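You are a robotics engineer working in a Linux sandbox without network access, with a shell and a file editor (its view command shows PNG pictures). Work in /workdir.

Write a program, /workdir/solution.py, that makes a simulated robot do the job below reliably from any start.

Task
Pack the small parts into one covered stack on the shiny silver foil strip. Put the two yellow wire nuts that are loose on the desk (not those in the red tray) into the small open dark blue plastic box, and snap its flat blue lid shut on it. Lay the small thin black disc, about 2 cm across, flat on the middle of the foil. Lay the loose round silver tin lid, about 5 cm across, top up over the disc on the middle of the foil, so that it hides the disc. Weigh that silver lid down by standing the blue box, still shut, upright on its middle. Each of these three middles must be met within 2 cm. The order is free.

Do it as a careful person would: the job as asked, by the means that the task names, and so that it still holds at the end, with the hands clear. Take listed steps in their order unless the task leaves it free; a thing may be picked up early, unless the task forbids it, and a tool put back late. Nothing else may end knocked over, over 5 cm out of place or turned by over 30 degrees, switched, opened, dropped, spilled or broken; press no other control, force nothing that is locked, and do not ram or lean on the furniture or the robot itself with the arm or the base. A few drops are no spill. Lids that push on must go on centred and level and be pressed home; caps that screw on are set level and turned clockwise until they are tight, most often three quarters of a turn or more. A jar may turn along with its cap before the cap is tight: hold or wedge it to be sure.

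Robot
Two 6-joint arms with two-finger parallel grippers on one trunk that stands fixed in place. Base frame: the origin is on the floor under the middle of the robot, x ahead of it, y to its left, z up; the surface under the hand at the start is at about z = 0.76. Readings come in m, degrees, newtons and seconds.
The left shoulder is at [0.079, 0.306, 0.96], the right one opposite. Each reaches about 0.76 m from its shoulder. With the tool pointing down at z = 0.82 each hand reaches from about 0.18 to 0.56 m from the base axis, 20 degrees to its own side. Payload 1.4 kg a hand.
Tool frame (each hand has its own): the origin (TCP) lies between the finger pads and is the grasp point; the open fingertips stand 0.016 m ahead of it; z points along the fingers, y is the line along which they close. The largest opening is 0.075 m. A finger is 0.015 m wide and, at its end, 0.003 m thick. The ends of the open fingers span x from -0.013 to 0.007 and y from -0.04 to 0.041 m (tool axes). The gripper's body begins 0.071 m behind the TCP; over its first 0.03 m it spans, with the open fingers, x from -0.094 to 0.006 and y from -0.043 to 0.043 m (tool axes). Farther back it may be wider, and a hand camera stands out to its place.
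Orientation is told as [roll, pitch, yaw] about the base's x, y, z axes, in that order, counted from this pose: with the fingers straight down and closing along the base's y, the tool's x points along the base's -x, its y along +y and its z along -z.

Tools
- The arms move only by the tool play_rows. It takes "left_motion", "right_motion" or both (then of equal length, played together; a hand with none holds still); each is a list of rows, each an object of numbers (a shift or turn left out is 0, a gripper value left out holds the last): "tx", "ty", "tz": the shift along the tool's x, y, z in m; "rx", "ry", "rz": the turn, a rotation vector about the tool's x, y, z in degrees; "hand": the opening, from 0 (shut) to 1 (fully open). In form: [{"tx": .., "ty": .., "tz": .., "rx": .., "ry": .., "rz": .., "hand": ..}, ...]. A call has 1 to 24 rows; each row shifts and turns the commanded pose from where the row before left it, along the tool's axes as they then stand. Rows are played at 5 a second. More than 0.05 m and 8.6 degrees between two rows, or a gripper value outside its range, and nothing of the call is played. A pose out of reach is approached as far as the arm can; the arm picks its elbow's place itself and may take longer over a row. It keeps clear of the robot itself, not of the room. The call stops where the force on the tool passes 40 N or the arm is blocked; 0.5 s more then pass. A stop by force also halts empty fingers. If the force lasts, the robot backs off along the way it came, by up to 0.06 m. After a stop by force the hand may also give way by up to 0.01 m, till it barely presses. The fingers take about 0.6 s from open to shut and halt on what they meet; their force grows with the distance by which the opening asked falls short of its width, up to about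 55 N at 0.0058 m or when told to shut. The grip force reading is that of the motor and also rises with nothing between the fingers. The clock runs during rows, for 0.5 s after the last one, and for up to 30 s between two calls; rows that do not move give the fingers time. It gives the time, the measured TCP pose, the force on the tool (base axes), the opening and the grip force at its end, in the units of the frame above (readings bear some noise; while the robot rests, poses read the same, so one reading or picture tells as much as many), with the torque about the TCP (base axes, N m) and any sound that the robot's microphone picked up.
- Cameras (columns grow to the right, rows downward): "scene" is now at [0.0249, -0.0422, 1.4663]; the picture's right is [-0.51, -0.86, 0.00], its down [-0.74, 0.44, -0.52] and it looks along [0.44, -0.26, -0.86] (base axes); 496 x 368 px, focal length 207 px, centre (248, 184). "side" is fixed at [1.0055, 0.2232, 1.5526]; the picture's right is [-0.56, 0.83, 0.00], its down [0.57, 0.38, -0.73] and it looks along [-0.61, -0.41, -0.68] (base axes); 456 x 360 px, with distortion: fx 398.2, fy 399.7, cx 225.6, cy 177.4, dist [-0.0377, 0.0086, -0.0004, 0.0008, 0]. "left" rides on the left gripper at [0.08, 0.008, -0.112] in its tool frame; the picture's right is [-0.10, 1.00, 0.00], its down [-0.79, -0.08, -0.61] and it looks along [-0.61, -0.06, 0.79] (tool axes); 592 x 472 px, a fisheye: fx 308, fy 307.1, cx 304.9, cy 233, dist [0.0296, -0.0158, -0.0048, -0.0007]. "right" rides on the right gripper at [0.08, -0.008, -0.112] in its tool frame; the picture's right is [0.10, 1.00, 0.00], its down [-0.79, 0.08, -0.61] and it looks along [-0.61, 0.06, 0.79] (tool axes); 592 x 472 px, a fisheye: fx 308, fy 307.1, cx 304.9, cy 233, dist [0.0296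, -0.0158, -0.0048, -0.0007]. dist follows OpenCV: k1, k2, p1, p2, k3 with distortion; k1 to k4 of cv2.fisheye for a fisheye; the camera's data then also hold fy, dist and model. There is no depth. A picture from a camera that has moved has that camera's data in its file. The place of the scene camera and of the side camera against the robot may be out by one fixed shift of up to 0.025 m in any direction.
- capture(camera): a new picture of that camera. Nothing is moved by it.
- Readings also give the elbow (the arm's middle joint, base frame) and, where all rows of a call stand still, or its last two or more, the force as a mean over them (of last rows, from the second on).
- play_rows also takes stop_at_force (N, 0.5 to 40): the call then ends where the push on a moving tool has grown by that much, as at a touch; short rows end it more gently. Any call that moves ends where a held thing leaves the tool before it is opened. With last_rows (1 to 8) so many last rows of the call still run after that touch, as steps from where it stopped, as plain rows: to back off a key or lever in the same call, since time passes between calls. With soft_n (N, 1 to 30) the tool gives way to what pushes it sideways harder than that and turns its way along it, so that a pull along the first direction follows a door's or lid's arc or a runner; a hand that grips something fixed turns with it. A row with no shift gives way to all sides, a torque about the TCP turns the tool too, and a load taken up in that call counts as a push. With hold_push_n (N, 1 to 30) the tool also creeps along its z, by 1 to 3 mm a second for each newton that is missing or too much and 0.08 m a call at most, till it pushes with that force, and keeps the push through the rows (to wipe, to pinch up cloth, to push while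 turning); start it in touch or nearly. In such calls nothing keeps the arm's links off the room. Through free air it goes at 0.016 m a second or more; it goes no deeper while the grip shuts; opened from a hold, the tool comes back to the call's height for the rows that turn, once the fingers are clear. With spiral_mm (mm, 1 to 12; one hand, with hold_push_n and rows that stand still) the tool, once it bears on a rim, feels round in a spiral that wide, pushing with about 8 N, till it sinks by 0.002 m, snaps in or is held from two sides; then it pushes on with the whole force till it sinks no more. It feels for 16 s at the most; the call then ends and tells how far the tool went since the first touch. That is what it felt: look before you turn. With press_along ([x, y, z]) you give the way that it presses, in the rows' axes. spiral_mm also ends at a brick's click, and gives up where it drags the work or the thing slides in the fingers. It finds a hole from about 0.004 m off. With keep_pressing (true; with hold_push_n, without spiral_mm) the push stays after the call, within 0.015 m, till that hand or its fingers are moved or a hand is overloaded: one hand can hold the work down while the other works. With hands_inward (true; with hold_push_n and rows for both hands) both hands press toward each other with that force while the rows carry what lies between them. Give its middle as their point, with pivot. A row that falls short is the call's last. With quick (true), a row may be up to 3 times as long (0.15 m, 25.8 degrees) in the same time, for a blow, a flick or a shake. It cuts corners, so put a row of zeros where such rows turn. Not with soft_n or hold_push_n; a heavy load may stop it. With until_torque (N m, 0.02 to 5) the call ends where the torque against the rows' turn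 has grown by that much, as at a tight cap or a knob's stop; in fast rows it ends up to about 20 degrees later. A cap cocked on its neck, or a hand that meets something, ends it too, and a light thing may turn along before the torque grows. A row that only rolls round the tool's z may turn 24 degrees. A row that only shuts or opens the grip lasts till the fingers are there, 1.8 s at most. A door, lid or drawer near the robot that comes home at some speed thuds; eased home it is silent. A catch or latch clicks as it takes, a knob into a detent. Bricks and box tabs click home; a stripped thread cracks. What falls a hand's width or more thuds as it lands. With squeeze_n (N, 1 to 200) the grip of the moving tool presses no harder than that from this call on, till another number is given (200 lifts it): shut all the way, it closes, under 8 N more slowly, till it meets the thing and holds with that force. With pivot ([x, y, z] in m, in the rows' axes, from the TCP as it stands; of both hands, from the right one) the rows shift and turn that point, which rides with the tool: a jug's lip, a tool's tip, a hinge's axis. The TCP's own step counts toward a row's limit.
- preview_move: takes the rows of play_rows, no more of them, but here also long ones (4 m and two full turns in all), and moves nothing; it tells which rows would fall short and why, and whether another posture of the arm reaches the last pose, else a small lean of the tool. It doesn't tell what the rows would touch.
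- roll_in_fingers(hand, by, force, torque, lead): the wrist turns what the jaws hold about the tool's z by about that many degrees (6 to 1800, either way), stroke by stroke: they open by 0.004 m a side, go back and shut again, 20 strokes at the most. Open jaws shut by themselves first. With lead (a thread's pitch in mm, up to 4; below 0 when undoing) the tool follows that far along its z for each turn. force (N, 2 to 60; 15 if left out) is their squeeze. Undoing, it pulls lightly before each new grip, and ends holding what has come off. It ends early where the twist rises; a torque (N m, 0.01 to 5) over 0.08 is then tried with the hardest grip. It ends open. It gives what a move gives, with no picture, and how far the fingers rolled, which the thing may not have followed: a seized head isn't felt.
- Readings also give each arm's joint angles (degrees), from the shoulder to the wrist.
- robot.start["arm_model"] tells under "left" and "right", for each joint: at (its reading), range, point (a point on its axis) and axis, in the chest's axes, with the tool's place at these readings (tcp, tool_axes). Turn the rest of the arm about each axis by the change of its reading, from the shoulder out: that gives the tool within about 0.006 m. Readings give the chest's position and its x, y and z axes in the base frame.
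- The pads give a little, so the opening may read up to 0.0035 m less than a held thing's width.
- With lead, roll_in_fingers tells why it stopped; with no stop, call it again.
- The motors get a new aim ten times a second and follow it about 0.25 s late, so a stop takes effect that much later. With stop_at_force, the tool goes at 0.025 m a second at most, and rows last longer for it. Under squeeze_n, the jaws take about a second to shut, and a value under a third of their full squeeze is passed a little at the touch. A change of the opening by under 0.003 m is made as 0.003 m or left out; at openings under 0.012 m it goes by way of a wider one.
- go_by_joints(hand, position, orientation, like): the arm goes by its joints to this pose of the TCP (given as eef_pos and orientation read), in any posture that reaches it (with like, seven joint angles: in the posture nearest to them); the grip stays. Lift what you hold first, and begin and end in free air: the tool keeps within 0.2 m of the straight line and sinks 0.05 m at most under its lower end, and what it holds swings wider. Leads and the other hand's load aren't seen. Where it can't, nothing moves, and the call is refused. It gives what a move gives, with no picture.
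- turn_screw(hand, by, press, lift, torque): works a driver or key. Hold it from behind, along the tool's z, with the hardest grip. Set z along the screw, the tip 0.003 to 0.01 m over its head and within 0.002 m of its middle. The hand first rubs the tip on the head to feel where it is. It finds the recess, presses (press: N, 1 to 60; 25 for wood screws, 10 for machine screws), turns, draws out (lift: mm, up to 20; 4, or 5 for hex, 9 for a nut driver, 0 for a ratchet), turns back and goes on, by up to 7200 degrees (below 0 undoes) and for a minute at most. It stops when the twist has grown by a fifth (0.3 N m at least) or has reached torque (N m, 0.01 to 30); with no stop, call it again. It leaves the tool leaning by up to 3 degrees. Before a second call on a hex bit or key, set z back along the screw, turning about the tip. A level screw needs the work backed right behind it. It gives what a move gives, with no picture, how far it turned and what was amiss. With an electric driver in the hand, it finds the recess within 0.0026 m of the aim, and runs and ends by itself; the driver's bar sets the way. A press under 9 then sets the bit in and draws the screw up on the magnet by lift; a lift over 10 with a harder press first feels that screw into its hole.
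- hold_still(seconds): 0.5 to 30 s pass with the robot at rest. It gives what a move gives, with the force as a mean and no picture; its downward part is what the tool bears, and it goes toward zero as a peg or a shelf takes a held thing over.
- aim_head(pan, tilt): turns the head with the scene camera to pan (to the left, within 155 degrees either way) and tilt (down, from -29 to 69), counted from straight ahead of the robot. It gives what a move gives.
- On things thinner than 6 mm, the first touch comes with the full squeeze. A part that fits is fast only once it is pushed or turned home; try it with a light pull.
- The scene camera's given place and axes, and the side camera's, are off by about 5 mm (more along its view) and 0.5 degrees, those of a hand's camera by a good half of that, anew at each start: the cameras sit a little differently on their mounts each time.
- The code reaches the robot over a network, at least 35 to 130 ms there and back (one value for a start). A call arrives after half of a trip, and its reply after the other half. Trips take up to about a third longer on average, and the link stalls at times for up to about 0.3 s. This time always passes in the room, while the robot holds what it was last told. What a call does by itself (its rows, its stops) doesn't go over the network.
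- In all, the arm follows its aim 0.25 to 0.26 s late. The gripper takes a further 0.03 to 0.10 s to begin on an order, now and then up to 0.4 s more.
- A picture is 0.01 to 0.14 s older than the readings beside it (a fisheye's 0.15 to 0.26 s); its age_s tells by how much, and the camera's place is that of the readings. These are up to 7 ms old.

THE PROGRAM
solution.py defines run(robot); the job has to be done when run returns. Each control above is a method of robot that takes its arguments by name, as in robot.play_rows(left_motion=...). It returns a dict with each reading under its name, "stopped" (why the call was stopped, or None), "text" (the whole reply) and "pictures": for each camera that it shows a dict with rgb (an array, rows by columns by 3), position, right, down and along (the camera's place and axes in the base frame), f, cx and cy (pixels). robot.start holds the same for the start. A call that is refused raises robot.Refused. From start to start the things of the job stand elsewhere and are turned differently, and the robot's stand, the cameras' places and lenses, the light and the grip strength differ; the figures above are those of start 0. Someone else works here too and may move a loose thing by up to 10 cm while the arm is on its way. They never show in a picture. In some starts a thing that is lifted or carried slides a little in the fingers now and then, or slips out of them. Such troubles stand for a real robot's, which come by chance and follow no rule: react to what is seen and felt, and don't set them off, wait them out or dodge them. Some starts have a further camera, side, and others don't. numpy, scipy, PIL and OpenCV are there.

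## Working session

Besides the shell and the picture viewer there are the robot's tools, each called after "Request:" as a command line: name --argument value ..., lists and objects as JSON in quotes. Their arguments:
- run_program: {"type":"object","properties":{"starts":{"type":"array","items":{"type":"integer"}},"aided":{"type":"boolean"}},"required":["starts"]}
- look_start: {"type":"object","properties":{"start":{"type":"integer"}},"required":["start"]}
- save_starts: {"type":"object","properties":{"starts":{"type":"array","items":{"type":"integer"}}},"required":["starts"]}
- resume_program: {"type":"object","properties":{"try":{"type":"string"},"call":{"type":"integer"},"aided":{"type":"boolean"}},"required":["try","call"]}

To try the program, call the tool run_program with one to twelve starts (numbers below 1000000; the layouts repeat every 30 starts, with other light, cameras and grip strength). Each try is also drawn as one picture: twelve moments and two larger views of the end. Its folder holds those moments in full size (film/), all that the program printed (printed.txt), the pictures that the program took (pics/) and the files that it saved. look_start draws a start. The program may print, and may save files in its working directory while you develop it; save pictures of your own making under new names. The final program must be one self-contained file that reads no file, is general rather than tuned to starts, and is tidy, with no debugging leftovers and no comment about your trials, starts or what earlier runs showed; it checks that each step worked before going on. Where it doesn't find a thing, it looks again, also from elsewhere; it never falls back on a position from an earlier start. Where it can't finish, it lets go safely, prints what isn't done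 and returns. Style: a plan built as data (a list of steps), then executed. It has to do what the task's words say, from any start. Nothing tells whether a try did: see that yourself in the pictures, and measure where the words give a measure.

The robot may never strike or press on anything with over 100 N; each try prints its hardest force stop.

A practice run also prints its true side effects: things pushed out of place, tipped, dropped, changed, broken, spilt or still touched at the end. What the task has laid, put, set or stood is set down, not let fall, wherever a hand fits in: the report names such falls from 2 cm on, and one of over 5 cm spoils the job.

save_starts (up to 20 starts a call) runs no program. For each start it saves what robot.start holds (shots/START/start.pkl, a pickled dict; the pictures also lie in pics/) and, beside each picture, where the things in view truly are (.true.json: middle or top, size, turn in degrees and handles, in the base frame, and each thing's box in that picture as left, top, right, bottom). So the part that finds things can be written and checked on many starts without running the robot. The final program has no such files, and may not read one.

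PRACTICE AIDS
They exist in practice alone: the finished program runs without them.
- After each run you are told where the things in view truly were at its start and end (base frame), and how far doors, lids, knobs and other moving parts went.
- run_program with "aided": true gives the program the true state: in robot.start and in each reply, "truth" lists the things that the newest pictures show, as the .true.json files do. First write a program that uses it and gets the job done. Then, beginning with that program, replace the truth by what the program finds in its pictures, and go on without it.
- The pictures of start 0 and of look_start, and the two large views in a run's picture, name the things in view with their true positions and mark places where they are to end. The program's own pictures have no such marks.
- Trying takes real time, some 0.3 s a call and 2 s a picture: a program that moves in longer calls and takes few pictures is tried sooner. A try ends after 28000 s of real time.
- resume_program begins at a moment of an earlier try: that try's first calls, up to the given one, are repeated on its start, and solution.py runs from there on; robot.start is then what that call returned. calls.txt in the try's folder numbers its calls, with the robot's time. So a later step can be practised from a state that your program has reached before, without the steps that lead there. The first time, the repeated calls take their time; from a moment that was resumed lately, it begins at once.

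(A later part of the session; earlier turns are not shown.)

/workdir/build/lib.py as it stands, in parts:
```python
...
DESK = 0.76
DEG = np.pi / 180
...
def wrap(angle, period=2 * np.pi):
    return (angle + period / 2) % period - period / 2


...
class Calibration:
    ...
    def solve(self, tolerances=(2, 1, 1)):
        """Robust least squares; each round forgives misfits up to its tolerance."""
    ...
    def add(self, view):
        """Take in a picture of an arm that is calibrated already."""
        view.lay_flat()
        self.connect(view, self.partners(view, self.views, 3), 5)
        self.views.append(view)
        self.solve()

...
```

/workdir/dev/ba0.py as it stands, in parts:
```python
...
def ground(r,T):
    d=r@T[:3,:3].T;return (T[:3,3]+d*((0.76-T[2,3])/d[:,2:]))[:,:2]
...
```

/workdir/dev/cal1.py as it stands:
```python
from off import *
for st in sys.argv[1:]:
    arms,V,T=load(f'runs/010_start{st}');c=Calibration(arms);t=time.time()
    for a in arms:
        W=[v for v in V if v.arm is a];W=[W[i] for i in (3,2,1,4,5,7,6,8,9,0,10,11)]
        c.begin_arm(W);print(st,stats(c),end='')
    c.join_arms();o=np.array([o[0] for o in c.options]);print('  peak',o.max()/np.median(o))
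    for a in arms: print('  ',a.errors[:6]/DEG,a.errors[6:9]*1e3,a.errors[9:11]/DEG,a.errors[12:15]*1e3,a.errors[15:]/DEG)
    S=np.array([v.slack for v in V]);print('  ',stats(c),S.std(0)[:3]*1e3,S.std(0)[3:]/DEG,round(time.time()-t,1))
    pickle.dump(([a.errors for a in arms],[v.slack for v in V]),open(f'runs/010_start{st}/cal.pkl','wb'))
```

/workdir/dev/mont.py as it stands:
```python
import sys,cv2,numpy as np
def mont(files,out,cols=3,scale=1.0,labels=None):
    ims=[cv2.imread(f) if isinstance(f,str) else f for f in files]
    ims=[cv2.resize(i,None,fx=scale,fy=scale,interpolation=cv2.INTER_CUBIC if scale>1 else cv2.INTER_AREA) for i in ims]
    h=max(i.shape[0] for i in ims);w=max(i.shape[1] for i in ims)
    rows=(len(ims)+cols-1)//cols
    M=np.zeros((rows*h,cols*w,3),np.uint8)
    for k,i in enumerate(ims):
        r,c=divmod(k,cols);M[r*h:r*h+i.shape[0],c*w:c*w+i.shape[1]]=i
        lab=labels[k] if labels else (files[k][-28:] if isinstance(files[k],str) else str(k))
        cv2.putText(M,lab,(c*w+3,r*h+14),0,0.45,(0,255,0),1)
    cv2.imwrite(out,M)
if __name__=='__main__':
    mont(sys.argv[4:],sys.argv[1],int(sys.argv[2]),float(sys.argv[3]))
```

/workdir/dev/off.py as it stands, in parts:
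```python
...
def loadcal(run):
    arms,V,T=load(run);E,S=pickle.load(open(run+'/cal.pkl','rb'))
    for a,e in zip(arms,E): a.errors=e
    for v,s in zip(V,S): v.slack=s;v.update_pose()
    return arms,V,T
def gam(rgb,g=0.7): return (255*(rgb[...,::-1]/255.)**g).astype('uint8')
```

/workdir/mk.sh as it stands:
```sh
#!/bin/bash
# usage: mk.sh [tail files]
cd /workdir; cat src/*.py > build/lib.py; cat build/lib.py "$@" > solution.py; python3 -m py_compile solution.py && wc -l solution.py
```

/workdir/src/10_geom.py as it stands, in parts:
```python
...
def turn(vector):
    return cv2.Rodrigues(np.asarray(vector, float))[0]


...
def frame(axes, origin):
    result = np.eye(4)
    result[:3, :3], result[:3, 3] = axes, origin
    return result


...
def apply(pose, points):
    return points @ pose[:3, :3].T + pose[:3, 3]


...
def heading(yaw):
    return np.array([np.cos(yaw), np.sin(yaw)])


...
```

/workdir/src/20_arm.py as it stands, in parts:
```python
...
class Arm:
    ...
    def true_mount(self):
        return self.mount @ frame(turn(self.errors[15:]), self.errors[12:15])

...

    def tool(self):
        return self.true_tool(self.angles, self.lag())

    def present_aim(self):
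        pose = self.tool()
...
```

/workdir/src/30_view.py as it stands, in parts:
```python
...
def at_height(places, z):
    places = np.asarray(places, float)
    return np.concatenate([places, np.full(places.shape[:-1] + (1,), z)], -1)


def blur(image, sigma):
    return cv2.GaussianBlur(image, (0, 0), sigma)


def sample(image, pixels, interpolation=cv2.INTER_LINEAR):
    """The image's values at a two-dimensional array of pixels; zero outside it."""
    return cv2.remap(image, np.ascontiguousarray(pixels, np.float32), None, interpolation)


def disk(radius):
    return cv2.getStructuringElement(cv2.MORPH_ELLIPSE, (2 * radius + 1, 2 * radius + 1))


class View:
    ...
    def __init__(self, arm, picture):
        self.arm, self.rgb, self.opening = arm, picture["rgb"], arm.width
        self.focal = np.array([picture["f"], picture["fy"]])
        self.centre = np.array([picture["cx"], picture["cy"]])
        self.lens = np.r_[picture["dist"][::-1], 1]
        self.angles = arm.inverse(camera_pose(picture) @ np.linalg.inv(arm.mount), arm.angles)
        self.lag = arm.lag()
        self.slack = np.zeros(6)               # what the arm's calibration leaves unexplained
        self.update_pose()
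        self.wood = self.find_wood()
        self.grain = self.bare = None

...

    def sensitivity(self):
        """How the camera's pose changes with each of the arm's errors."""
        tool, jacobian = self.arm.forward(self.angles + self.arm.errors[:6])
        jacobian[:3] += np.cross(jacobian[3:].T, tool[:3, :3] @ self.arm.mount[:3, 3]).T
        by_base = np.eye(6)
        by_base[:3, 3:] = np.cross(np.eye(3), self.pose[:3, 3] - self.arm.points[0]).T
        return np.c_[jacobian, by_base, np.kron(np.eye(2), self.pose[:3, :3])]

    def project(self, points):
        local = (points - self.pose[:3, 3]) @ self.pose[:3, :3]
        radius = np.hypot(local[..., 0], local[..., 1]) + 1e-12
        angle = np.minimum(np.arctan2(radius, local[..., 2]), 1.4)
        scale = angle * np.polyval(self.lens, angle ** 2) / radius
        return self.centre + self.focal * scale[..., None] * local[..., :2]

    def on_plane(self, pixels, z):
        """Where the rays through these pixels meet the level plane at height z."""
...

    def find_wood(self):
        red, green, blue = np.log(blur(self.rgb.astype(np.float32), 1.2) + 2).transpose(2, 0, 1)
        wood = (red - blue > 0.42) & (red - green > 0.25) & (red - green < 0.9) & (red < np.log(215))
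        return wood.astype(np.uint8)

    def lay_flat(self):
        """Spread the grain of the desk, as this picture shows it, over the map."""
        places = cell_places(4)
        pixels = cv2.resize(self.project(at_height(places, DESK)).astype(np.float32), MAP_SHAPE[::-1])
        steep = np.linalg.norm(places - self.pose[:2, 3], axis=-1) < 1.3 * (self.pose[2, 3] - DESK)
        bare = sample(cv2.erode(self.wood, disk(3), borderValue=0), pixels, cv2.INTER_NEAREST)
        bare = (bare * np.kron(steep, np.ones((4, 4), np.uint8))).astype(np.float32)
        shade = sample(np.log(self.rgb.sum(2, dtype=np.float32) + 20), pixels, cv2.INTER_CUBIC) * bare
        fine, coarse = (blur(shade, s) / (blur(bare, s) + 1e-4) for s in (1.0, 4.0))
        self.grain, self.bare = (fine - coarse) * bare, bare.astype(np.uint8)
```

View /workdir/view/a.png

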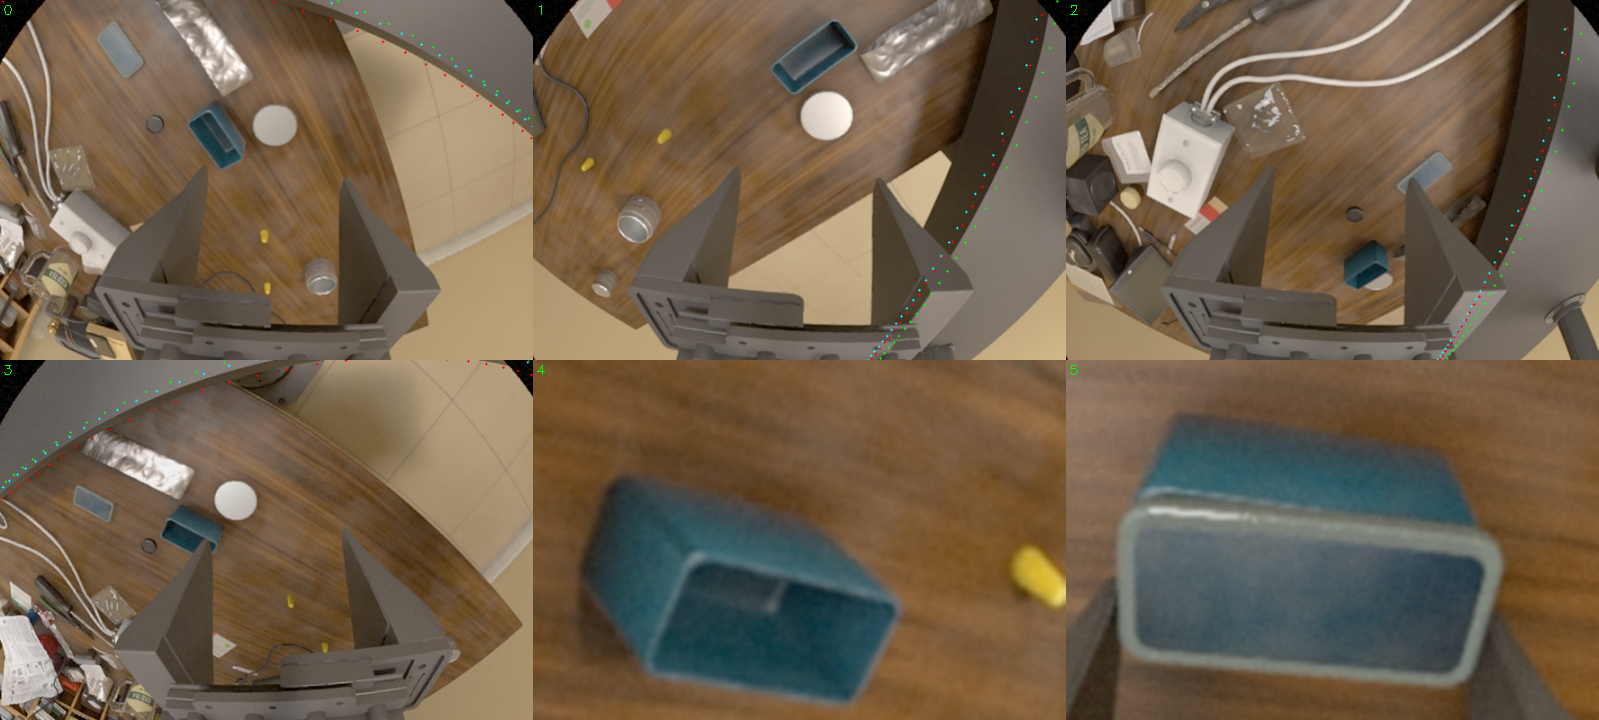

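```bash
cd /workdir
python3 - <<'E'
s=open('src/30_view.py').read()
s=s.replace('''        self.wood = self.find_wood()
''','''        self.hidden = self.mask_robot()
        self.sort_colours()
''')
a=s.index("    def find_wood");b=s.index("    def lay_flat")
s=s[:a]+'''    def paint(self, mask, points):
        cv2.fillConvexPoly(mask, cv2.convexHull(self.project(points).round().astype(np.int32)), 1)

    def mask_hand(self):
        """The pixels that the hand covers or that lie outside the lens's circle."""
        pixels = np.mgrid[:self.rgb.shape[0], :self.rgb.shape[1]][::-1].transpose(1, 2, 0)
        mask = (np.linalg.norm((pixels - self.centre) / self.focal, axis=-1) > 0.98).astype(np.uint8)
        tool = self.tool()
        for side in (-1, 1):
            finger = finger_sections(side, self.opening)
            for pair in zip(finger, finger[1:]):
                self.paint(mask, apply(tool, np.concatenate(pair)))
        mask[int(self.project(apply(tool, np.array([0.007, 0, -0.058])))[1]):] = 1
        return cv2.dilate(mask, disk(2))

    def mask_robot(self):
        height, width = self.rgb.shape[:2]
        pixels = np.mgrid[2:height:4, 2:width:4][::-1].transpose(1, 2, 0)
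        plate = [self.on_plane(pixels, z)[..., 0] < PLATE_EDGE for z in (PLATE_TOP, PLATE_TOP - 0.04)]
        plate = (plate[0] & (self.pose[2, 3] > PLATE_TOP) | plate[1]).astype(np.uint8)
        return self.mask_hand() | cv2.resize(plate, (width, height), interpolation=cv2.INTER_NEAREST)

    def sort_colours(self):
        """Sort the pixels by colour, taking the hand as grey and the wood nearby as the ground."""
        smooth = blur(self.rgb.astype(np.float32), 1.0)
        grey = np.median(smooth[-90:-30, 200:400], axis=(0, 1)) + 2
        self.colour = smooth * (grey[1] / grey)
        red, green, blue = np.log((smooth + 2) * (grey[1] / grey)).transpose(2, 0, 1)
        warm, yellow = 1.5 * red - green - 0.5 * blue, green - blue
        seen = self.hidden == 0
        brown = seen & (warm > 0.25) & (red - green > 0.12) & (red - green < 0.7)

        def nearby(values):
            small = [cv2.resize(np.float32(image), None, fx=0.125, fy=0.125, interpolation=cv2.INTER_AREA)
                     for image in (values * brown, brown)]
            total, share = (blur(image, 3) + 0.05 * blur(image, 12) + 1e-4 * image.mean() for image in small)
            return cv2.resize(total / (share + 1e-9), values.shape[::-1])

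        warmth, lightness = warm / np.maximum(nearby(warm), 0.3), green - nearby(green)
        plain = seen & (warmth < 0.55)
        self.masks = {
            "yellow": seen & (yellow - nearby(yellow) > 0.4) & (lightness > 0.25) & (red - green > -0.1),
            "blue": seen & (warm < -0.15) & (red - green < -0.08) & (green < np.log(235)),
            "dark": plain & (lightness < 0.3),
            "light": plain & (lightness > 0.55) & (red - green > -0.22),
            "plain": plain,
        }
        self.wood = (seen & ~plain & (red - green > 0.1) & (lightness < 0.8) & ~self.masks["yellow"]).astype(np.uint8)
        self.ground = seen & (~plain | (red - blue > 0.3))

'''+s[b:]
s=s.replace('''    def sensitivity(self):''','''    def tool(self):
        return self.pose @ np.linalg.inv(self.arm.true_mount())

    def sensitivity(self):''')
open('src/30_view.py','w').write(s)
s=open('src/10_geom.py').read()
s+='''
# The hand's shape in the tool's frame. A finger is a wedge; each section gives its z,
# its span along x and its thickness.
FINGER = [(0.016, -0.009, 0.004, 0.003), (0.0, -0.024, 0.005, 0.0055), (-0.024, -0.047, 0.006, 0.0125),
          (-0.044, -0.068, 0.007, 0.024), (-0.06, -0.085, 0.007, 0.028)]
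PLATE_EDGE, PLATE_TOP = 0.165, 0.858          # the plate that the arms stand on


def finger_sections(side, opening):
    return np.array([[(x, side * (opening / 2 + out), z) for x in (back, front) for out in (0, thick)]
                     for z, back, front, thick in FINGER])

'''
open('src/10_geom.py','w').write(s)
E
cat > src/50_things.py <<'E'

# ---------------------------------------------------------------- finding things

def ring(length, width, corner, z):
    """A rectangle with round corners at height z; its long side lies along x."""
    angles = (np.arange(4)[:, None] + np.linspace(0, 1, 7)).ravel() * np.pi / 2
    signs = np.repeat([(1, 1), (-1, 1), (-1, -1), (1, -1)], 7, axis=0)
    return at_height(signs * [length / 2 - corner, width / 2 - corner] + corner * heading(angles).T, z)


def circle(diameter, z):
    return ring(diameter, diameter, diameter / 2, z)


@dataclass(eq=False)
class Shape:
    """What a thing looks like. Its origin is the middle of its underside."""
    rings: list            # the outline of these is sought in pictures
    colours: tuple         # the pixel masks that it shows in
    contrast: tuple        # a sum of red, green and blue that is greater on it than around it
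    round: bool = False
    slop: float = 0.0      # how far its real outline may stray from the drawn one, in m

    def __post_init__(self):
        self.points = np.concatenate(self.rings)
        self.length, self.width = np.ptp(self.points[:, :2], axis=0)
        self.height = self.points[:, 2].max()


BLUISH, YELLOWISH = (-1, 0.3, 0.7), (0, 1, -1)
NUT = Shape([circle(0.011, 0), circle(0.0075, 0.016), circle(0.005, 0.018)], ("yellow",), YELLOWISH, round=True)
FALLEN_NUT = Shape([(part[:, [2, 1, 0]] - [0.009, 0, 0]) @ turn([0, -6 * DEG, 0]) + [0, 0, 0.0046]
                    for part in NUT.rings], ("yellow",), YELLOWISH)
OPEN_BOX = Shape([ring(0.064, 0.030, 0.002, z) for z in (0, 0.042)], ("blue", "plain"), BLUISH)
BOX_LID = Shape([ring(0.066, 0.032, 0.005, z) for z in (0, 0.006)], ("blue", "plain"), BLUISH)
SHUT_BOX = Shape(OPEN_BOX.rings + [part + [0, 0, 0.042] for part in BOX_LID.rings], ("blue", "plain"), BLUISH)
DISC = Shape([circle(0.022, z) for z in (0, 0.006)], ("dark",), (-1.1, 0, 0.8), round=True)
TIN_LID = Shape([circle(0.051, 0.010)], ("light",), (0, 0, 1), round=True)
FOIL = Shape([ring(0.147, 0.038, 0.002, 0.007)], ("plain",), (-0.8, 0.2, 1), slop=0.003)


def standing(x, y, yaw=0.0, z=DESK):
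    return frame(turn([0, 0, yaw]), [x, y, z])


def yaw_of(pose):
    return np.arctan2(pose[1, 0], pose[0, 0])


def outline(shape, pose, eye, count=72):
    """Points of the shape, in its own frame, spread evenly along its outline as seen from eye."""
    rays = apply(pose, shape.points) - eye
    flat = rays[:, :2] / np.maximum(-rays[:, 2:], 1e-3)
    hull = cv2.convexHull(flat.astype(np.float32), returnPoints=False)[:, 0]
    hull = np.r_[hull, hull[0]]
    run = np.r_[0, np.cumsum(np.linalg.norm(np.diff(flat[hull], axis=0), axis=1))]
    steps = np.linspace(0, run[-1], count, endpoint=False)
    return np.stack([np.interp(steps, run, column) for column in shape.points[hull].T], 1)


def shown(mask, pixels):
    """Which of these pixels lie in the picture and outside the mask."""
    return sample(1 - mask, pixels[None], cv2.INTER_NEAREST)[0] > 0


@dataclass(eq=False)
class Sighting:
    shape: Shape
    pose: np.ndarray
    view: View
    score: float           # from 0 to 1: how well the picture bears it out


def find_edges(view, shape, pose, reach):
    """The outline's points, their outward directions in the picture, the pixels of the edges
    found within `reach` pixels of them, and how clear these edges are."""
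    points = outline(shape, pose, view.pose[:3, 3])
    pixels = view.project(apply(pose, points))
    along = np.roll(pixels, -1, 0) - np.roll(pixels, 1, 0)
    outward = along[:, ::-1] * [1, -1] / np.linalg.norm(along, axis=1, keepdims=True)
    outward *= np.sign((outward * (pixels - pixels.mean(0))).sum())
    offsets = np.arange(-reach - 1, reach + 1.1, 0.5)
    lines = sample(view.colour, pixels[:, None] + offsets[:, None] * outward[:, None])
    signal = lines @ shape.contrast
    fall = signal[:, :-4] - signal[:, 4:]
    best = (fall * np.exp(-0.5 * (offsets[2:-2] / reach) ** 2))[:, 1:-1].argmax(1) + 1
    before, peak, after = (fall[np.arange(len(fall)), best + i] for i in (-1, 0, 1))
    offset = offsets[best + 2] + np.clip(0.25 * (after - before) / np.maximum(2 * peak - before - after, 1e-6), -0.5, 0.5)
    clear = np.clip(peak / (0.15 * lines.mean((1, 2)) + 1), 0, 1)
    return points, outward, pixels + offset[:, None] * outward, clear, shown(view.hidden, pixels)


def fit(view, shape, start, spread=None, axes=np.eye(3)):
    """Move the shape from `start` until its outline lies on the picture's edges. `spread` says
    how far it may shift along and turn about `axes`; by default it slides on its support."""
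    if spread is None:
        spread = [0.02, 0.02, 0, 0, 0, 0 if shape.round else 0.5]
    spread = np.asarray(spread)
    scale = view.focal[0] / np.linalg.norm(start[:3, 3] - view.pose[:3, 3])
    tolerance = 0.6 + scale * shape.slop

    def posed(change):
        change = change * spread
        return frame(turn(axes @ change[3:]) @ start[:3, :3], start[:3, 3] + axes @ change[:3])

    change = np.zeros(6)
    for reach in (max(4, round(0.005 * scale)), 4, 3, 2.5, 2.5):
        points, outward, edges, clear, free = find_edges(view, shape, posed(change), reach + round(tolerance))
        misses = [((view.project(apply(posed(change + step), points)) - edges) * outward).sum(1)
                  for step in np.r_[np.zeros((1, 6)), 1e-4 * np.eye(6)]]
        miss, slopes = misses[0], (np.array(misses[1:]) - misses[0]).T / 1e-4
        weights = free * clear ** 2 / (max(tolerance, reach - 2.5) ** 2 + miss ** 2)
        change -= np.linalg.solve(slopes.T * weights @ slopes + np.eye(6), slopes.T @ (weights * miss) + change)
    pose = posed(change)
    pixels = view.project(apply(pose, points))
    inside = np.concatenate([pixels.mean(0) + part * (pixels - pixels.mean(0)) for part in (0.25, 0.5, 0.75)])
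    inside = inside[shown(view.hidden, inside)]
    if free.mean() < 0.6 or not len(inside):
        return Sighting(shape, pose, view, 0.0)
    edged = (clear * np.exp(-0.5 * (miss / (tolerance + 0.6)) ** 2))[free].mean()
    filled = 1 - np.mean([shown(view.masks[name].astype(np.uint8), inside).mean() for name in shape.colours])
    return Sighting(shape, pose, view, edged * filled * np.sqrt(free.mean()))


def patch_moments(polygon):
    """The middle and the covariance of a polygon's area."""
    m = cv2.moments((polygon[:, :2] * 1000).astype(np.float32))
    area = max(m["m00"], 1e-9)
    return (np.array([m["m10"], m["m01"]]) / area / 1000,
            np.array([[m["mu20"], m["mu11"]], [m["mu11"], m["mu02"]]]) / area / 1e6)


def candidates(view, shape, z=DESK):
    """Poses at which the shape would cover a patch of its colour."""
    eye, level = view.pose[:3, 3], z + shape.height / 2

    def drawn(pose):
        points = apply(pose, outline(shape, pose, eye, 32))
        return patch_moments(eye + (points - eye) * (level - eye[2]) / (points[:, 2:] - eye[2]))

    for name in shape.colours:
        mask = cv2.morphologyEx(view.masks[name].astype(np.uint8), cv2.MORPH_OPEN, disk(1))
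        mask = cv2.morphologyEx(cv2.morphologyEx(mask, cv2.MORPH_CLOSE, disk(2)), cv2.MORPH_OPEN, disk(2))
        for contour in cv2.findContours(mask, cv2.RETR_LIST, cv2.CHAIN_APPROX_NONE)[0]:
            middle, cover = patch_moments(view.on_plane(contour[:, 0], level))
            if len(contour) < 12 or np.linalg.norm(middle - eye[:2]) > 1.6 * (eye[2] - z):
                continue
            if not 0.2 < np.trace(cover) / np.trace(drawn(standing(*middle, 0, z))[1]) < 3:
                continue
            options = []
            for yaw in [0] if shape.round else np.arange(0, 360 if shape is FALLEN_NUT else 180, 10) * DEG:
                centre, spread = drawn(standing(*middle, yaw, z))
                options.append((np.linalg.norm(spread - cover) / np.linalg.norm(spread), yaw, 2 * middle - centre))
            mismatch, yaw, place = min(options, key=lambda option: option[0])
            if mismatch < 0.65:
                yield standing(*place, yaw, z)


def apart(pose, other):
    return np.linalg.norm(pose[:2, 3] - other[:2, 3])


def sightings(view, shape, z=DESK):
    """What the view shows of this shape, the most convincing first."""
    found = []
    for sighting in sorted((fit(view, shape, pose) for pose in candidates(view, shape, z)), key=lambda s: -s.score):
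        if all(apart(sighting.pose, other.pose) > shape.width / 2 for other in found):
            found.append(sighting)
    return found

E
cat > dev/det1.py <<'E'
from off import *
SH={'yellow wire nut':NUT,'blue pill box':OPEN_BOX,'blue pill box lid':BOX_LID,'lens cap':DISC,'wide screw tin lid':TIN_LID,'antistatic bag':FOIL}
tot={k:([],[],[]) for k in SH};bad=[]
for st in sys.argv[1:]:
    arms,V,T=loadcal(f'runs/010_start{st}');t0=time.time();good=[]
    for v in V: v.hidden=v.mask_robot();v.sort_colours()
    for name,sh in SH.items():
        tr=np.array([t['centre'][:2] for t in T if t['name']==name])
        for i,v in enumerate(V):
            S=sightings(v,sh);hit=set()
            for s in S:
                d=np.linalg.norm(tr-s.pose[:2,3],axis=1);k=d.argmin()
                if d[k]<0.016: tot[name][0].append(s.score);hit.add(k);good.append((name,tr[k],s))
                else:
                    tot[name][1].append(s.score)
                    if s.score>0.45: bad.append((name,st,i,s))
            for k,p in enumerate(tr):
                yaw=[t.get('yaw',-90 if st in('1','21') else -135) for t in T if t['name']==name][k]*DEG
                P=standing(*p,yaw);u=v.project(apply(P,outline(sh,P,v.pose[:3,3])))
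                if k not in hit and shown(cv2.dilate(v.hidden,disk(6)),u).all() and np.linalg.norm(p-v.pose[:2,3])<1.3*(v.pose[2,3]-DESK): tot[name][2].append((st,i));bad.append(('MISS '+name,st,i,Sighting(sh,P,v,0)))
    G=[g for g in good if g[2].score>0.6];A=np.array([g[2].pose[:2,3] for g in G]);B=np.array([g[1] for g in G])
    r=least_squares(lambda x:((A-[.3,0])@turn([0,0,x[2]])[:2,:2].T+[.3,0]+x[:2]-B).ravel()*1e3,np.zeros(3),loss='soft_l1');E=r.fun.reshape(-1,2)
    print(st,'gauge',r.x*[1e3,1e3,1/DEG],round(time.time()-t0,1),'s')
    print('   ',' | '.join(f"{n[-8:]} {sum(g[0]==n for g in G)} {E[[g[0]==n for g in G]].mean(0).round(1)}±{E[[g[0]==n for g in G]].std(0).round(1)}" for n in SH if any(g[0]==n for g in G)))
for k,(a,b,m) in tot.items(): print(k,len(a),np.percentile(a,[0,10,25,50,90]),'false',len(b),np.sort(b)[::-1][:6],'missed',len(m))
ims=[];labs=[]
for n,st,i,s in bad[::max(1,len(bad)//40+1)]:
    u=s.view.project(apply(s.pose,outline(s.shape,s.pose,s.view.pose[:3,3])));c=u.mean(0);w=max(20,np.ptp(u,axis=0).max()*0.8);k=80/w
    im=cv2.warpAffine(gam(s.view.rgb),np.array([[k,0,80-k*c[0]],[0,k,80-k*c[1]]]),(160,160))
    for p in u[::3]: cv2.circle(im,tuple(((p-c)*k+80).round().astype(int)),1,(0,255,0),-1)
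    ims.append(im);labs.append(f'{n[:1]}{n[-7:]} {st}.{i} {s.score:.2f}')
if ims: mont(ims,'view/a.png',10,1,labs)
E
./mk.sh; python3 dev/cal1.py 0 1 7 21 29 38 | grep -v '\] \[.*\] \[.*\] \['; python3 dev/det1.py 0 1 7 21 29 38
```

```text
733 solution.py
0 (1398, 0, 0.67, 0.02)0 (2655, 0, 0.62, 0.02)  peak 11.826901
   (5510, 2575, 0.51, 0.01) [0.18 0.2  0.19] [0.03 0.04 0.05] 10.1
1 (603, 0, 0.4, 0.01)1 (2620, 0, 0.45, 0.0)  peak 14.703763
   (7011, 2989, 0.43, 0.0) [0.17 0.17 0.27] [0.04 0.04 0.06] 10.6
7 (1389, 0, 0.56, 0.01)7 (2355, 0, 0.62, 0.03)  peak 10.262666
   (4592, 1992, 0.49, 0.01) [0.16 0.21 0.23] [0.04 0.04 0.05] 9.3
21 (670, 0, 0.4, 0.0)21 (1051, 0, 0.49, 0.01)  peak 13.288465
   (4489, 2166, 0.5, 0.0) [0.25 0.36 0.21] [0.03 0.04 0.09] 9.7
29 (912, 0, 0.42, 0.03)29 (2111, 0, 0.52, 0.04)  peak 11.609497
   (5634, 2527, 0.38, 0.01) [0.24 0.2  0.2 ] [0.03 0.03 0.06] 9.5
38 (645, 0, 0.82, 0.03)38 (1811, 0, 0.8, 0.04)  peak 11.128163
   (4234, 1798, 0.77, 0.02) [0.21 0.18 0.15] [0.03 0.04 0.05] 9.1
0 gauge [-5.36  0.22  0.29] 2.6 s
    wire nut 35 [0.  0.3]±[0.3 1. ] | pill box 13 [ 0.5 -0.7]±[0.6 1.5] |  box lid 12 [-0.3  0.2]±[0.6 0.9] | lens cap 17 [-0.3 -0.1]±[0.1 0.1] |  tin lid 9 [-0.3 -0.2]±[0.4 0.3] | atic bag 5 [ 1.5 -0.9]±[0.8 2. ]
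1 gauge [15.32  1.77 -0.55] 2.6 s
    wire nut 11 [-0.3 -0. ]±[0.2 0.5] | pill box 6 [0.2 0.7]±[0.1 1.2] |  box lid 19 [ 0.1 -0.3]±[0.2 1.3] | atic bag 9 [0. 0.]±[0.4 1.2]
7 gauge [-3.86 -2.47 -0.89] 2.5 s
    wire nut 34 [ 0.1 -0. ]±[0.6 0.9] | pill box 15 [ 0.5 -0.5]±[0.7 1.8] |  box lid 6 [-0.2  0. ]±[0.3 0.7] | lens cap 10 [-0.6  0.3]±[0.2 0.2] |  tin lid 11 [-0.4  0.3]±[0.4 0.5] | atic bag 5 [ 1.  -1.7]±[0.7 2.2]
21 gauge [ 0.32 -3.33 -0.35] 2.5 s
    wire nut 17 [0.1 0. ]±[0.2 0.6] | pill box 14 [0.7 0.2]±[0.5 2.1] |  box lid 16 [-0.2  0.1]±[0.3 0.9] | lens cap 10 [-0.4 -0.3]±[0.1 0.2] |  tin lid 5 [-0.6 -0.8]±[0.8 0.2] | atic bag 8 [0.1 0.2]±[0.5 1.5]
29 gauge [ 1.23  2.33 -0.06] 2.7 s
    wire nut 26 [-0.1 -0.2]±[0.3 0.9] | pill box 13 [ 0.6 -0.6]±[0.6 1.6] |  box lid 8 [ 0.1 -0.3]±[0.5 0.9] | lens cap 13 [-0.3  0.4]±[0.1 0.1] |  tin lid 7 [-0.6 -0.1]±[0.2 0.6] | atic bag 4 [3.9 2.5]±[4.2 3.8]
38 gauge [0.05 7.65 1.18] 2.6 s
    wire nut 39 [-0.1 -0.1]±[0.3 0.9] | pill box 15 [ 0.2 -0.5]±[0.8 1.6] |  box lid 10 [-0.2 -0.3]±[0.7 0.9] | lens cap 17 [0.1 0.3]±[0.2 0.1] |  tin lid 10 [-0.3  0.2]±[0.2 0.5] | atic bag 6 [1.9 0.3]±[3.4 4. ]
yellow wire nut 163 [0.   0.91 0.94 0.97 0.99] false 20 [0.98 0.98 0.98 0.98 0.97 0.97] missed 18
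blue pill box 96 [0.   0.41 0.62 0.68 0.78] false 526 [0.93 0.84 0.8  0.77 0.76 0.76] missed 9
blue pill box lid 88 [0.   0.54 0.62 0.71 0.92] false 646 [0.61 0.59 0.58 0.54 0.54 0.54] missed 0
lens cap 68 [0.   0.82 0.87 0.96 0.98] false 204 [0.98 0.97 0.96 0.94 0.81 0.8 ] missed 20
wide screw tin lid 80 [0.   0.36 0.51 0.61 0.78] false 204 [0.91 0.9  0.88 0.86 0.84 0.84] missed 12
antistatic bag 43 [0.38 0.58 0.69 0.79 0.9 ] false 243 [0.73 0.73 0.69 0.68 0.65 0.63] missed 6
```

View /workdir/view/a.png

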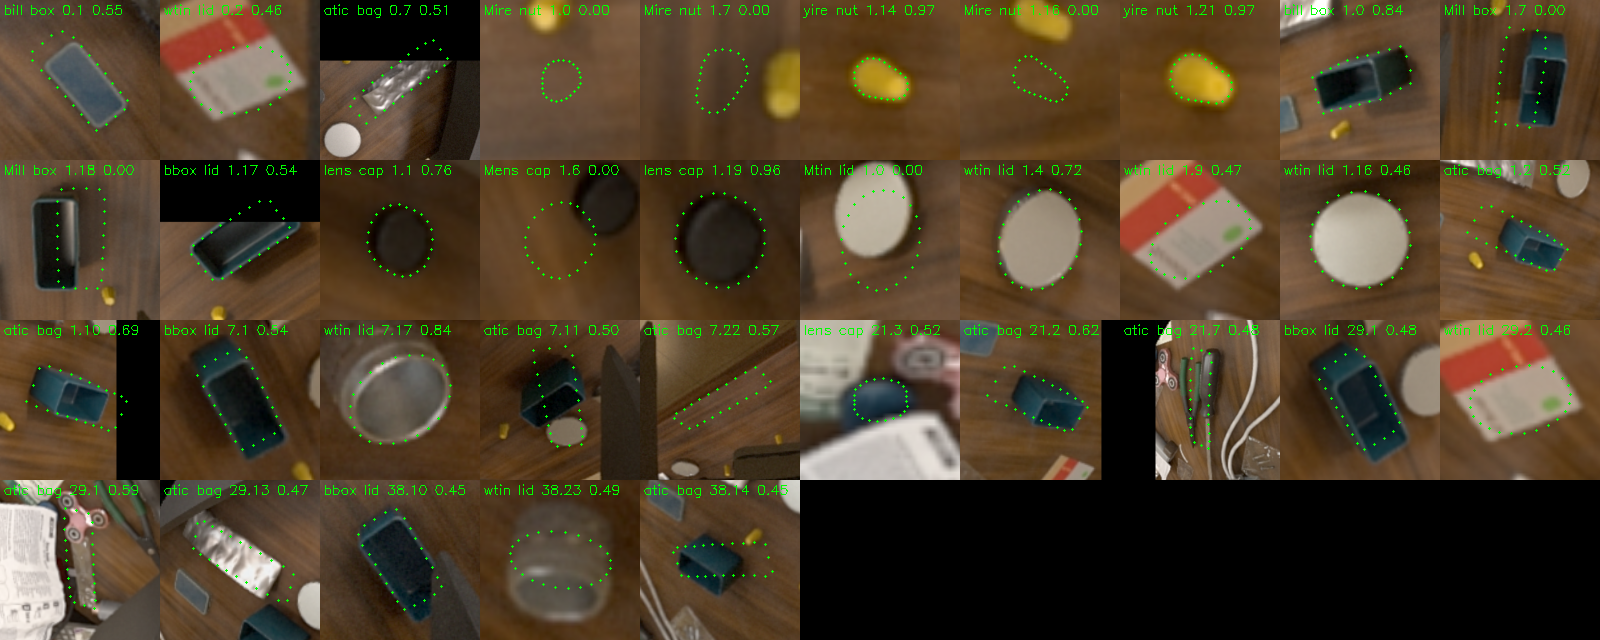

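```bash
cd /workdir
cat > dev/det2.py <<'E'
from off import *
SH={'yellow wire nut':NUT,'blue pill box':OPEN_BOX,'blue pill box lid':BOX_LID,'wide screw tin lid':TIN_LID,'lens cap':DISC}
GA={0:[-5.36,.22,.29],1:[15.3,1.8,-.55],7:[-3.86,-2.47,-.89],21:[.32,-3.33,-.35],29:[1.23,2.33,-.06],38:[.05,7.65,1.18]}
def mine(st,t):
    g=GA[st];p=(np.array(t['centre'][:2])-[.3,0]-np.array(g[:2])/1e3)@turn([0,0,g[2]*DEG])[:2,:2]+[.3,0]
    return standing(*p,(t.get('yaw',0)-g[2])*DEG)
if __name__=='__main__':
  rows={k:[] for k in SH};ims=[]
  for st in GA:
    arms,V,T=loadcal(f'runs/010_start{st}')
    for v in V: v.hidden=v.mask_robot();v.sort_colours()
    for t in T:
        if t['name'] not in SH: continue
        sh=SH[t['name']];P=mine(st,t);n=0
        for v in V:
            eye=v.pose[:3,3];d=P[:3,3]-eye;ang=np.arctan2(np.hypot(*d[:2]),-d[2])/DEG
            if ang>45: continue
            pts,out,edges,clear,free=find_edges(v,sh,P,4);u=v.project(apply(P,pts));sc=v.focal[0]/np.linalg.norm(d)
            if free.mean()<0.95: continue
            miss=((edges-u)*out).sum(1)/sc*1e3;W=apply(P,pts)-P[:3,3];far=(W[:,:2]@d[:2])/np.hypot(*d[:2])/np.hypot(W[:,0],W[:,1])
            rows[t['name']]+=list(np.c_[pts[:,2]/sh.height,far,miss,clear,0*far+ang])
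            if t['name'] in('blue pill box','blue pill box lid','wide screw tin lid') and np.linalg.norm(d)<0.3 and n<2 and st in(1,29,38):
                n+=1;c=u.mean(0);k=140/(np.ptp(u,axis=0).max()*0.6)
                im=cv2.warpAffine(gam(v.rgb,0.6),np.array([[k,0,140-k*c[0]],[0,k,140-k*c[1]]]),(280,280),flags=cv2.INTER_CUBIC)
                for p,e in zip(u,edges): cv2.circle(im,tuple(((p-c)*k+140).round().astype(int)),1,(0,255,0),-1);cv2.circle(im,tuple(((e-c)*k+140).round().astype(int)),1,(0,0,255),-1)
                ims.append(im)
  for k,R in rows.items():
    R=np.array(R);print(k)
    for lab,m in[('bottom near',(R[:,0]<0.1)&(R[:,1]<-0.3)),('bottom side',(R[:,0]<0.1)&(R[:,1]>-0.3)),('mid',(R[:,0]>0.1)&(R[:,0]<0.85)),('top near',(R[:,0]>0.85)&(R[:,1]<-0.5)),('top side',(R[:,0]>0.85)&(abs(R[:,1])<0.5)),('top far',(R[:,0]>0.85)&(R[:,1]>0.5))]:
        if m.sum()>30: print('   ',lab.ljust(12),*[f"{np.median(R[m&a,2]):5.2f} ±{np.subtract(*np.percentile(R[m&a,2],[84,16]))/2:.2f} c{R[m&a,3].mean():.2f} |" for a in (R[:,4]<22,(R[:,4]>22)&(R[:,4]<34),R[:,4]>34) if (m&a).sum()>5])
  mont(ims[:18],'view/a.png',6,1)
E
python3 dev/det2.py
```

```text
yellow wire nut
    bottom near  -0.16 ±0.57 c1.00 | -0.31 ±0.50 c1.00 | -0.56 ±0.60 c1.00 |
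    bottom side  -0.07 ±0.62 c1.00 | -0.22 ±0.74 c1.00 | -0.28 ±0.86 c1.00 |
    mid           0.00 ±0.54 c1.00 |  0.02 ±0.65 c1.00 |  0.05 ±0.77 c1.00 |
    top side     -0.19 ±0.51 c1.00 | -0.18 ±0.53 c1.00 | -0.16 ±0.62 c1.00 |
    top far      -0.31 ±0.50 c1.00 | -0.03 ±0.47 c1.00 |  0.19 ±0.46 c1.00 |
blue pill box
    bottom near  -1.72 ±1.31 c0.97 | -1.71 ±0.88 c0.98 | -1.87 ±0.95 c0.97 |
    bottom side  -0.86 ±0.73 c1.00 | -1.21 ±1.20 c0.98 | -1.77 ±1.19 c0.99 |
    mid          -1.24 ±1.02 c0.98 | -1.53 ±0.80 c0.98 | -1.52 ±1.17 c0.96 |
    top near      0.20 ±0.87 c1.00 | -0.18 ±0.96 c1.00 | -0.35 ±1.12 c1.00 |
    top side      0.02 ±0.67 c1.00 | -0.15 ±0.72 c1.00 | -0.07 ±0.80 c1.00 |
    top far      -0.23 ±0.61 c1.00 | -0.30 ±0.56 c1.00 | -0.15 ±0.70 c1.00 |
blue pill box lid
    bottom near  -0.75 ±0.63 c1.00 | -1.00 ±0.76 c1.00 | -1.60 ±1.03 c1.00 |
    bottom side  -0.23 ±0.53 c1.00 | -0.58 ±0.47 c1.00 | -0.99 ±0.47 c1.00 |
    mid          -0.75 ±0.47 c1.00 | -0.62 ±0.43 c1.00 | -0.91 ±0.40 c1.00 |
    top near     -0.16 ±0.46 c1.00 | -0.84 ±0.80 c1.00 | -1.04 ±0.63 c1.00 |
    top side     -0.56 ±0.70 c1.00 | -1.09 ±0.53 c1.00 | -1.18 ±0.35 c1.00 |
    top far      -0.78 ±0.57 c1.00 | -1.28 ±0.42 c1.00 | -1.25 ±0.34 c1.00 |
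wide screw tin lid
    top near     -1.46 ±0.54 c1.00 | -1.22 ±0.53 c1.00 | -0.95 ±0.55 c1.00 |
    top side     -1.53 ±0.55 c1.00 | -1.45 ±0.58 c1.00 | -1.41 ±0.52 c1.00 |
    top far      -1.52 ±0.44 c1.00 | -1.44 ±0.43 c1.00 | -1.26 ±0.37 c1.00 |
lens cap
    bottom near  -0.00 ±0.54 c1.00 |  0.05 ±0.49 c0.98 | -0.21 ±0.52 c1.00 |
    bottom side  -0.00 ±0.50 c1.00 | -0.15 ±0.50 c0.97 | -0.11 ±0.64 c1.00 |
    mid           0.17 ±0.59 c1.00 | -0.27 ±0.52 c0.98 | -0.05 ±0.48 c1.00 |
    top side     -0.04 ±0.60 c1.00 | -0.28 ±0.48 c0.99 | -0.38 ±0.52 c1.00 |
    top far      -0.41 ±0.59 c1.00 | -0.41 ±0.39 c1.00 | -0.41 ±0.45 c1.00 |
```

View /workdir/view/a.png

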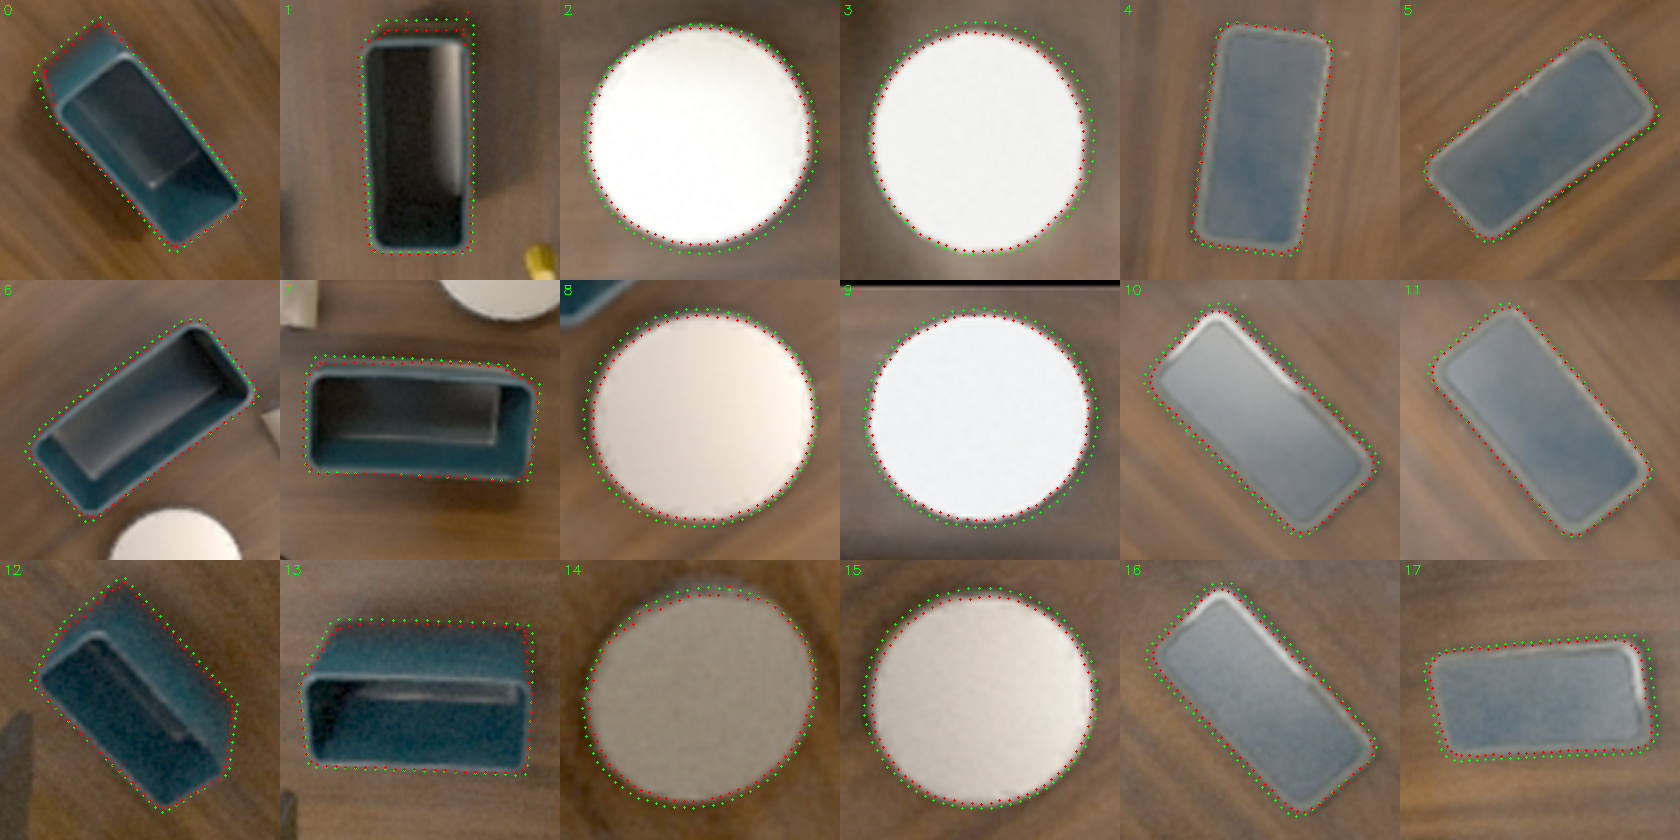

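```bash
cd /workdir
cat > dev/det3.py <<'E'
from det2 import *
D=[]
for st in GA:
    arms,V,T=loadcal(f'runs/010_start{st}')
    for v in V: v.hidden=v.mask_robot();v.sort_colours()
    for t in T:
        if t['name'] not in SH: continue
        P=mine(st,t);W=[]
        for v in V:
            d=P[:3,3]-v.pose[:3,3]
            if np.hypot(*d[:2])<-d[2]*0.9 and np.linalg.norm(d)<0.36 and find_edges(v,SH[t['name']],P,4)[4].mean()>0.95: W.append(v)
        D.append((t['name'],P,W))
def ev(name,sh):
    E=[];S=[];O=[]
    for n,P,W in D:
        if n!=name or len(W)<3: continue
        F=[fit(v,sh,P) for v in W];X=np.array([np.r_[(f.pose[:2,3]-P[:2,3])*1e3,wrap(yaw_of(f.pose)-yaw_of(P))/DEG] for f in F]);E+=list(X-np.median(X,0));S+=[f.score for f in F];O.append(np.median(X,0))
    E=np.array(E);return f'n{len(E)} sd {E.std(0)} max {np.abs(E).max(0)} off {np.sqrt(np.mean(np.square(O),0))} score {np.percentile(S,[5,50])}'
for b,zm,zt in[(.0015,.03,.0415),(.002,.03,.0415),(.001,.03,.0415),(.0015,.04,.0415),(.0015,.03,.0405)]:
    print('box',b,zm,zt,ev('blue pill box',Shape([ring(.064-2*b,.03-2*b,.004,0),ring(.0638,.0298,.0045,zm),ring(.0638,.0298,.0045,zt)],OPEN_BOX.colours,BLUISH)))
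for s,z0,z1 in[(.0015,.002,.0045),(.0015,.003,.005),(.001,.004,.0041),(.001,.003,.0031),(.0015,.001,.004)]:
    print('lid',s,z0,z1,ev('blue pill box lid',Shape([ring(.066-s,.032-s,.005,z) for z in(z0,z1)],OPEN_BOX.colours,BLUISH)))
for z in(.0095,.01,.0105): print('tin',z,ev('wide screw tin lid',Shape([circle(.0482,z)],('light',),(0,0,1),round=True)))
for z0,z1 in[(0,.018),(.001,.018),(.001,.0185)]: print('nut',z0,z1,ev('yellow wire nut',Shape([circle(.011,z0),circle(.0075,z1-.002),circle(.004,z1)],('yellow',),YELLOWISH,round=True)))
E
python3 dev/det3.py
```

```text
box 0.0015 0.03 0.0415 n38 sd [0.31 0.7  0.45] max [0.72 1.5  1.4 ] off [0.3  0.31 0.28] score [0.78 0.9 ]
box 0.002 0.03 0.0415 n38 sd [0.28 0.58 0.47] max [0.72 1.32 1.47] off [0.4  0.34 0.26] score [0.81 0.91]
box 0.001 0.03 0.0415 n38 sd [0.35 0.84 0.37] max [0.79 1.82 1.15] off [0.23 0.33 0.29] score [0.75 0.89]
box 0.0015 0.04 0.0415 n38 sd [0.31 0.69 0.54] max [0.81 1.54 1.54] off [0.31 0.32 0.25] score [0.79 0.91]
box 0.0015 0.03 0.0405 n38 sd [0.46 1.12 0.54] max [0.99 2.27 1.92] off [0.27 0.32 0.28] score [0.8  0.89]
lid 0.0015 0.002 0.0045 n41 sd [0.23 0.32 0.31] max [0.66 1.05 1.03] off [0.2  0.49 0.11] score [0.79 0.92]
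lid 0.0015 0.003 0.005 n41 sd [0.2  0.27 0.3 ] max [0.51 0.69 0.91] off [0.28 0.59 0.1 ] score [0.81 0.92]
lid 0.001 0.004 0.0041 n41 sd [0.2  0.24 0.27] max [0.57 0.61 0.84] off [0.27 0.58 0.06] score [0.86 0.93]
lid 0.001 0.003 0.0031 n41 sd [0.27 0.43 0.27] max [0.77 1.19 0.98] off [0.2  0.43 0.06] score [0.84 0.92]
lid 0.0015 0.001 0.004 n41 sd [0.3  0.51 0.32] max [0.76 1.54 0.97] off [0.15 0.4  0.09] score [0.79 0.93]
tin 0.0095 n49 sd [0.14 0.21 0.  ] max [0.42 0.48 0.  ] off [0.4  0.35 0.  ] score [0.93 0.99]
tin 0.01 n49 sd [0.1  0.14 0.  ] max [0.27 0.49 0.  ] off [0.47 0.31 0.  ] score [0.93 0.99]
tin 0.0105 n49 sd [0.13 0.32 0.  ] max [0.36 0.94 0.  ] off [0.55 0.34 0.  ] score [0.94 0.98]
nut 0 0.018 n87 sd [0.24 0.53 0.  ] max [0.84 1.16 0.  ] off [0.63 0.39 0.  ] score [0.78 0.98]
nut 0.001 0.018 n87 sd [0.17 0.32 0.  ] max [0.65 0.84 0.  ] off [0.7  0.39 0.  ] score [0.79 0.98]
nut 0.001 0.0185 n87 sd [0.14 0.24 0.  ] max [0.61 0.65 0.  ] off [0.74 0.4  0.  ] score [0.78 0.98]
```

```bash
cd /workdir
sed -i '/^for b,zm/,$d' dev/det3.py; cat >> dev/det3.py <<'E'
for b,zm,zt,s,r in[(.0015,.03,.0425,.0638,.0045),(.002,.03,.042,.0638,.0045),(.002,.03,.0425,.0634,.0045),(.002,.036,.0425,.0634,.004),(.0015,.03,.043,.0634,.0045),(.0015,.02,.043,.063,.004)]:
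    print('box',b,zm,zt,s,r,ev('blue pill box',Shape([ring(.064-2*b,.03-2*b,.004,0),ring(s,s-.034,r,zm),ring(s,s-.034,r,zt)],OPEN_BOX.colours,BLUISH)))
E
python3 dev/det3.py
```

```text
box 0.0015 0.03 0.0425 0.0638 0.0045 n38 sd [0.2  0.37 0.35] max [0.48 0.88 0.96] off [0.45 0.38 0.31] score [0.76 0.89]
box 0.002 0.03 0.042 0.0638 0.0045 n38 sd [0.23 0.4  0.45] max [0.74 1.01 1.26] off [0.49 0.41 0.27] score [0.81 0.91]
box 0.002 0.03 0.0425 0.0634 0.0045 n38 sd [0.24 0.38 0.58] max [0.74 0.89 1.51] off [0.54 0.49 0.29] score [0.8 0.9]
box 0.002 0.036 0.0425 0.0634 0.004 n38 sd [0.23 0.37 0.56] max [0.71 0.87 1.38] off [0.54 0.49 0.29] score [0.8  0.89]
box 0.0015 0.03 0.043 0.0634 0.0045 n38 sd [0.21 0.34 0.51] max [0.61 0.77 1.38] off [0.51 0.44 0.3 ] score [0.76 0.88]
box 0.0015 0.02 0.043 0.063 0.004 n38 sd [0.25 0.45 0.6 ] max [0.6  0.96 1.32] off [0.44 0.4  0.35] score [0.74 0.88]
```

```bash
cd /workdir
cat > dev/plate.py <<'E'
from off import *
ims=[]
for st in (0,1):
  arms,V,T=loadcal(f'runs/010_start{st}')
  for i in (5,7,18):
    v=V[i];im=gam(v.rgb,0.55).copy()
    for x,z,c in[(0.16,0.858,(0,255,0)),(0.16,0.82,(0,0,255))]:
        for u in v.project(np.array([[x,y,z] for y in np.arange(-.4,.41,.015)])): cv2.circle(im,tuple(u.round().astype(int)),1,c,-1)
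    ims.append(im[:300])
mont(ims,'view/a.png',3,0.9)
E
python3 dev/plate.py
```

```text
(no output)
```

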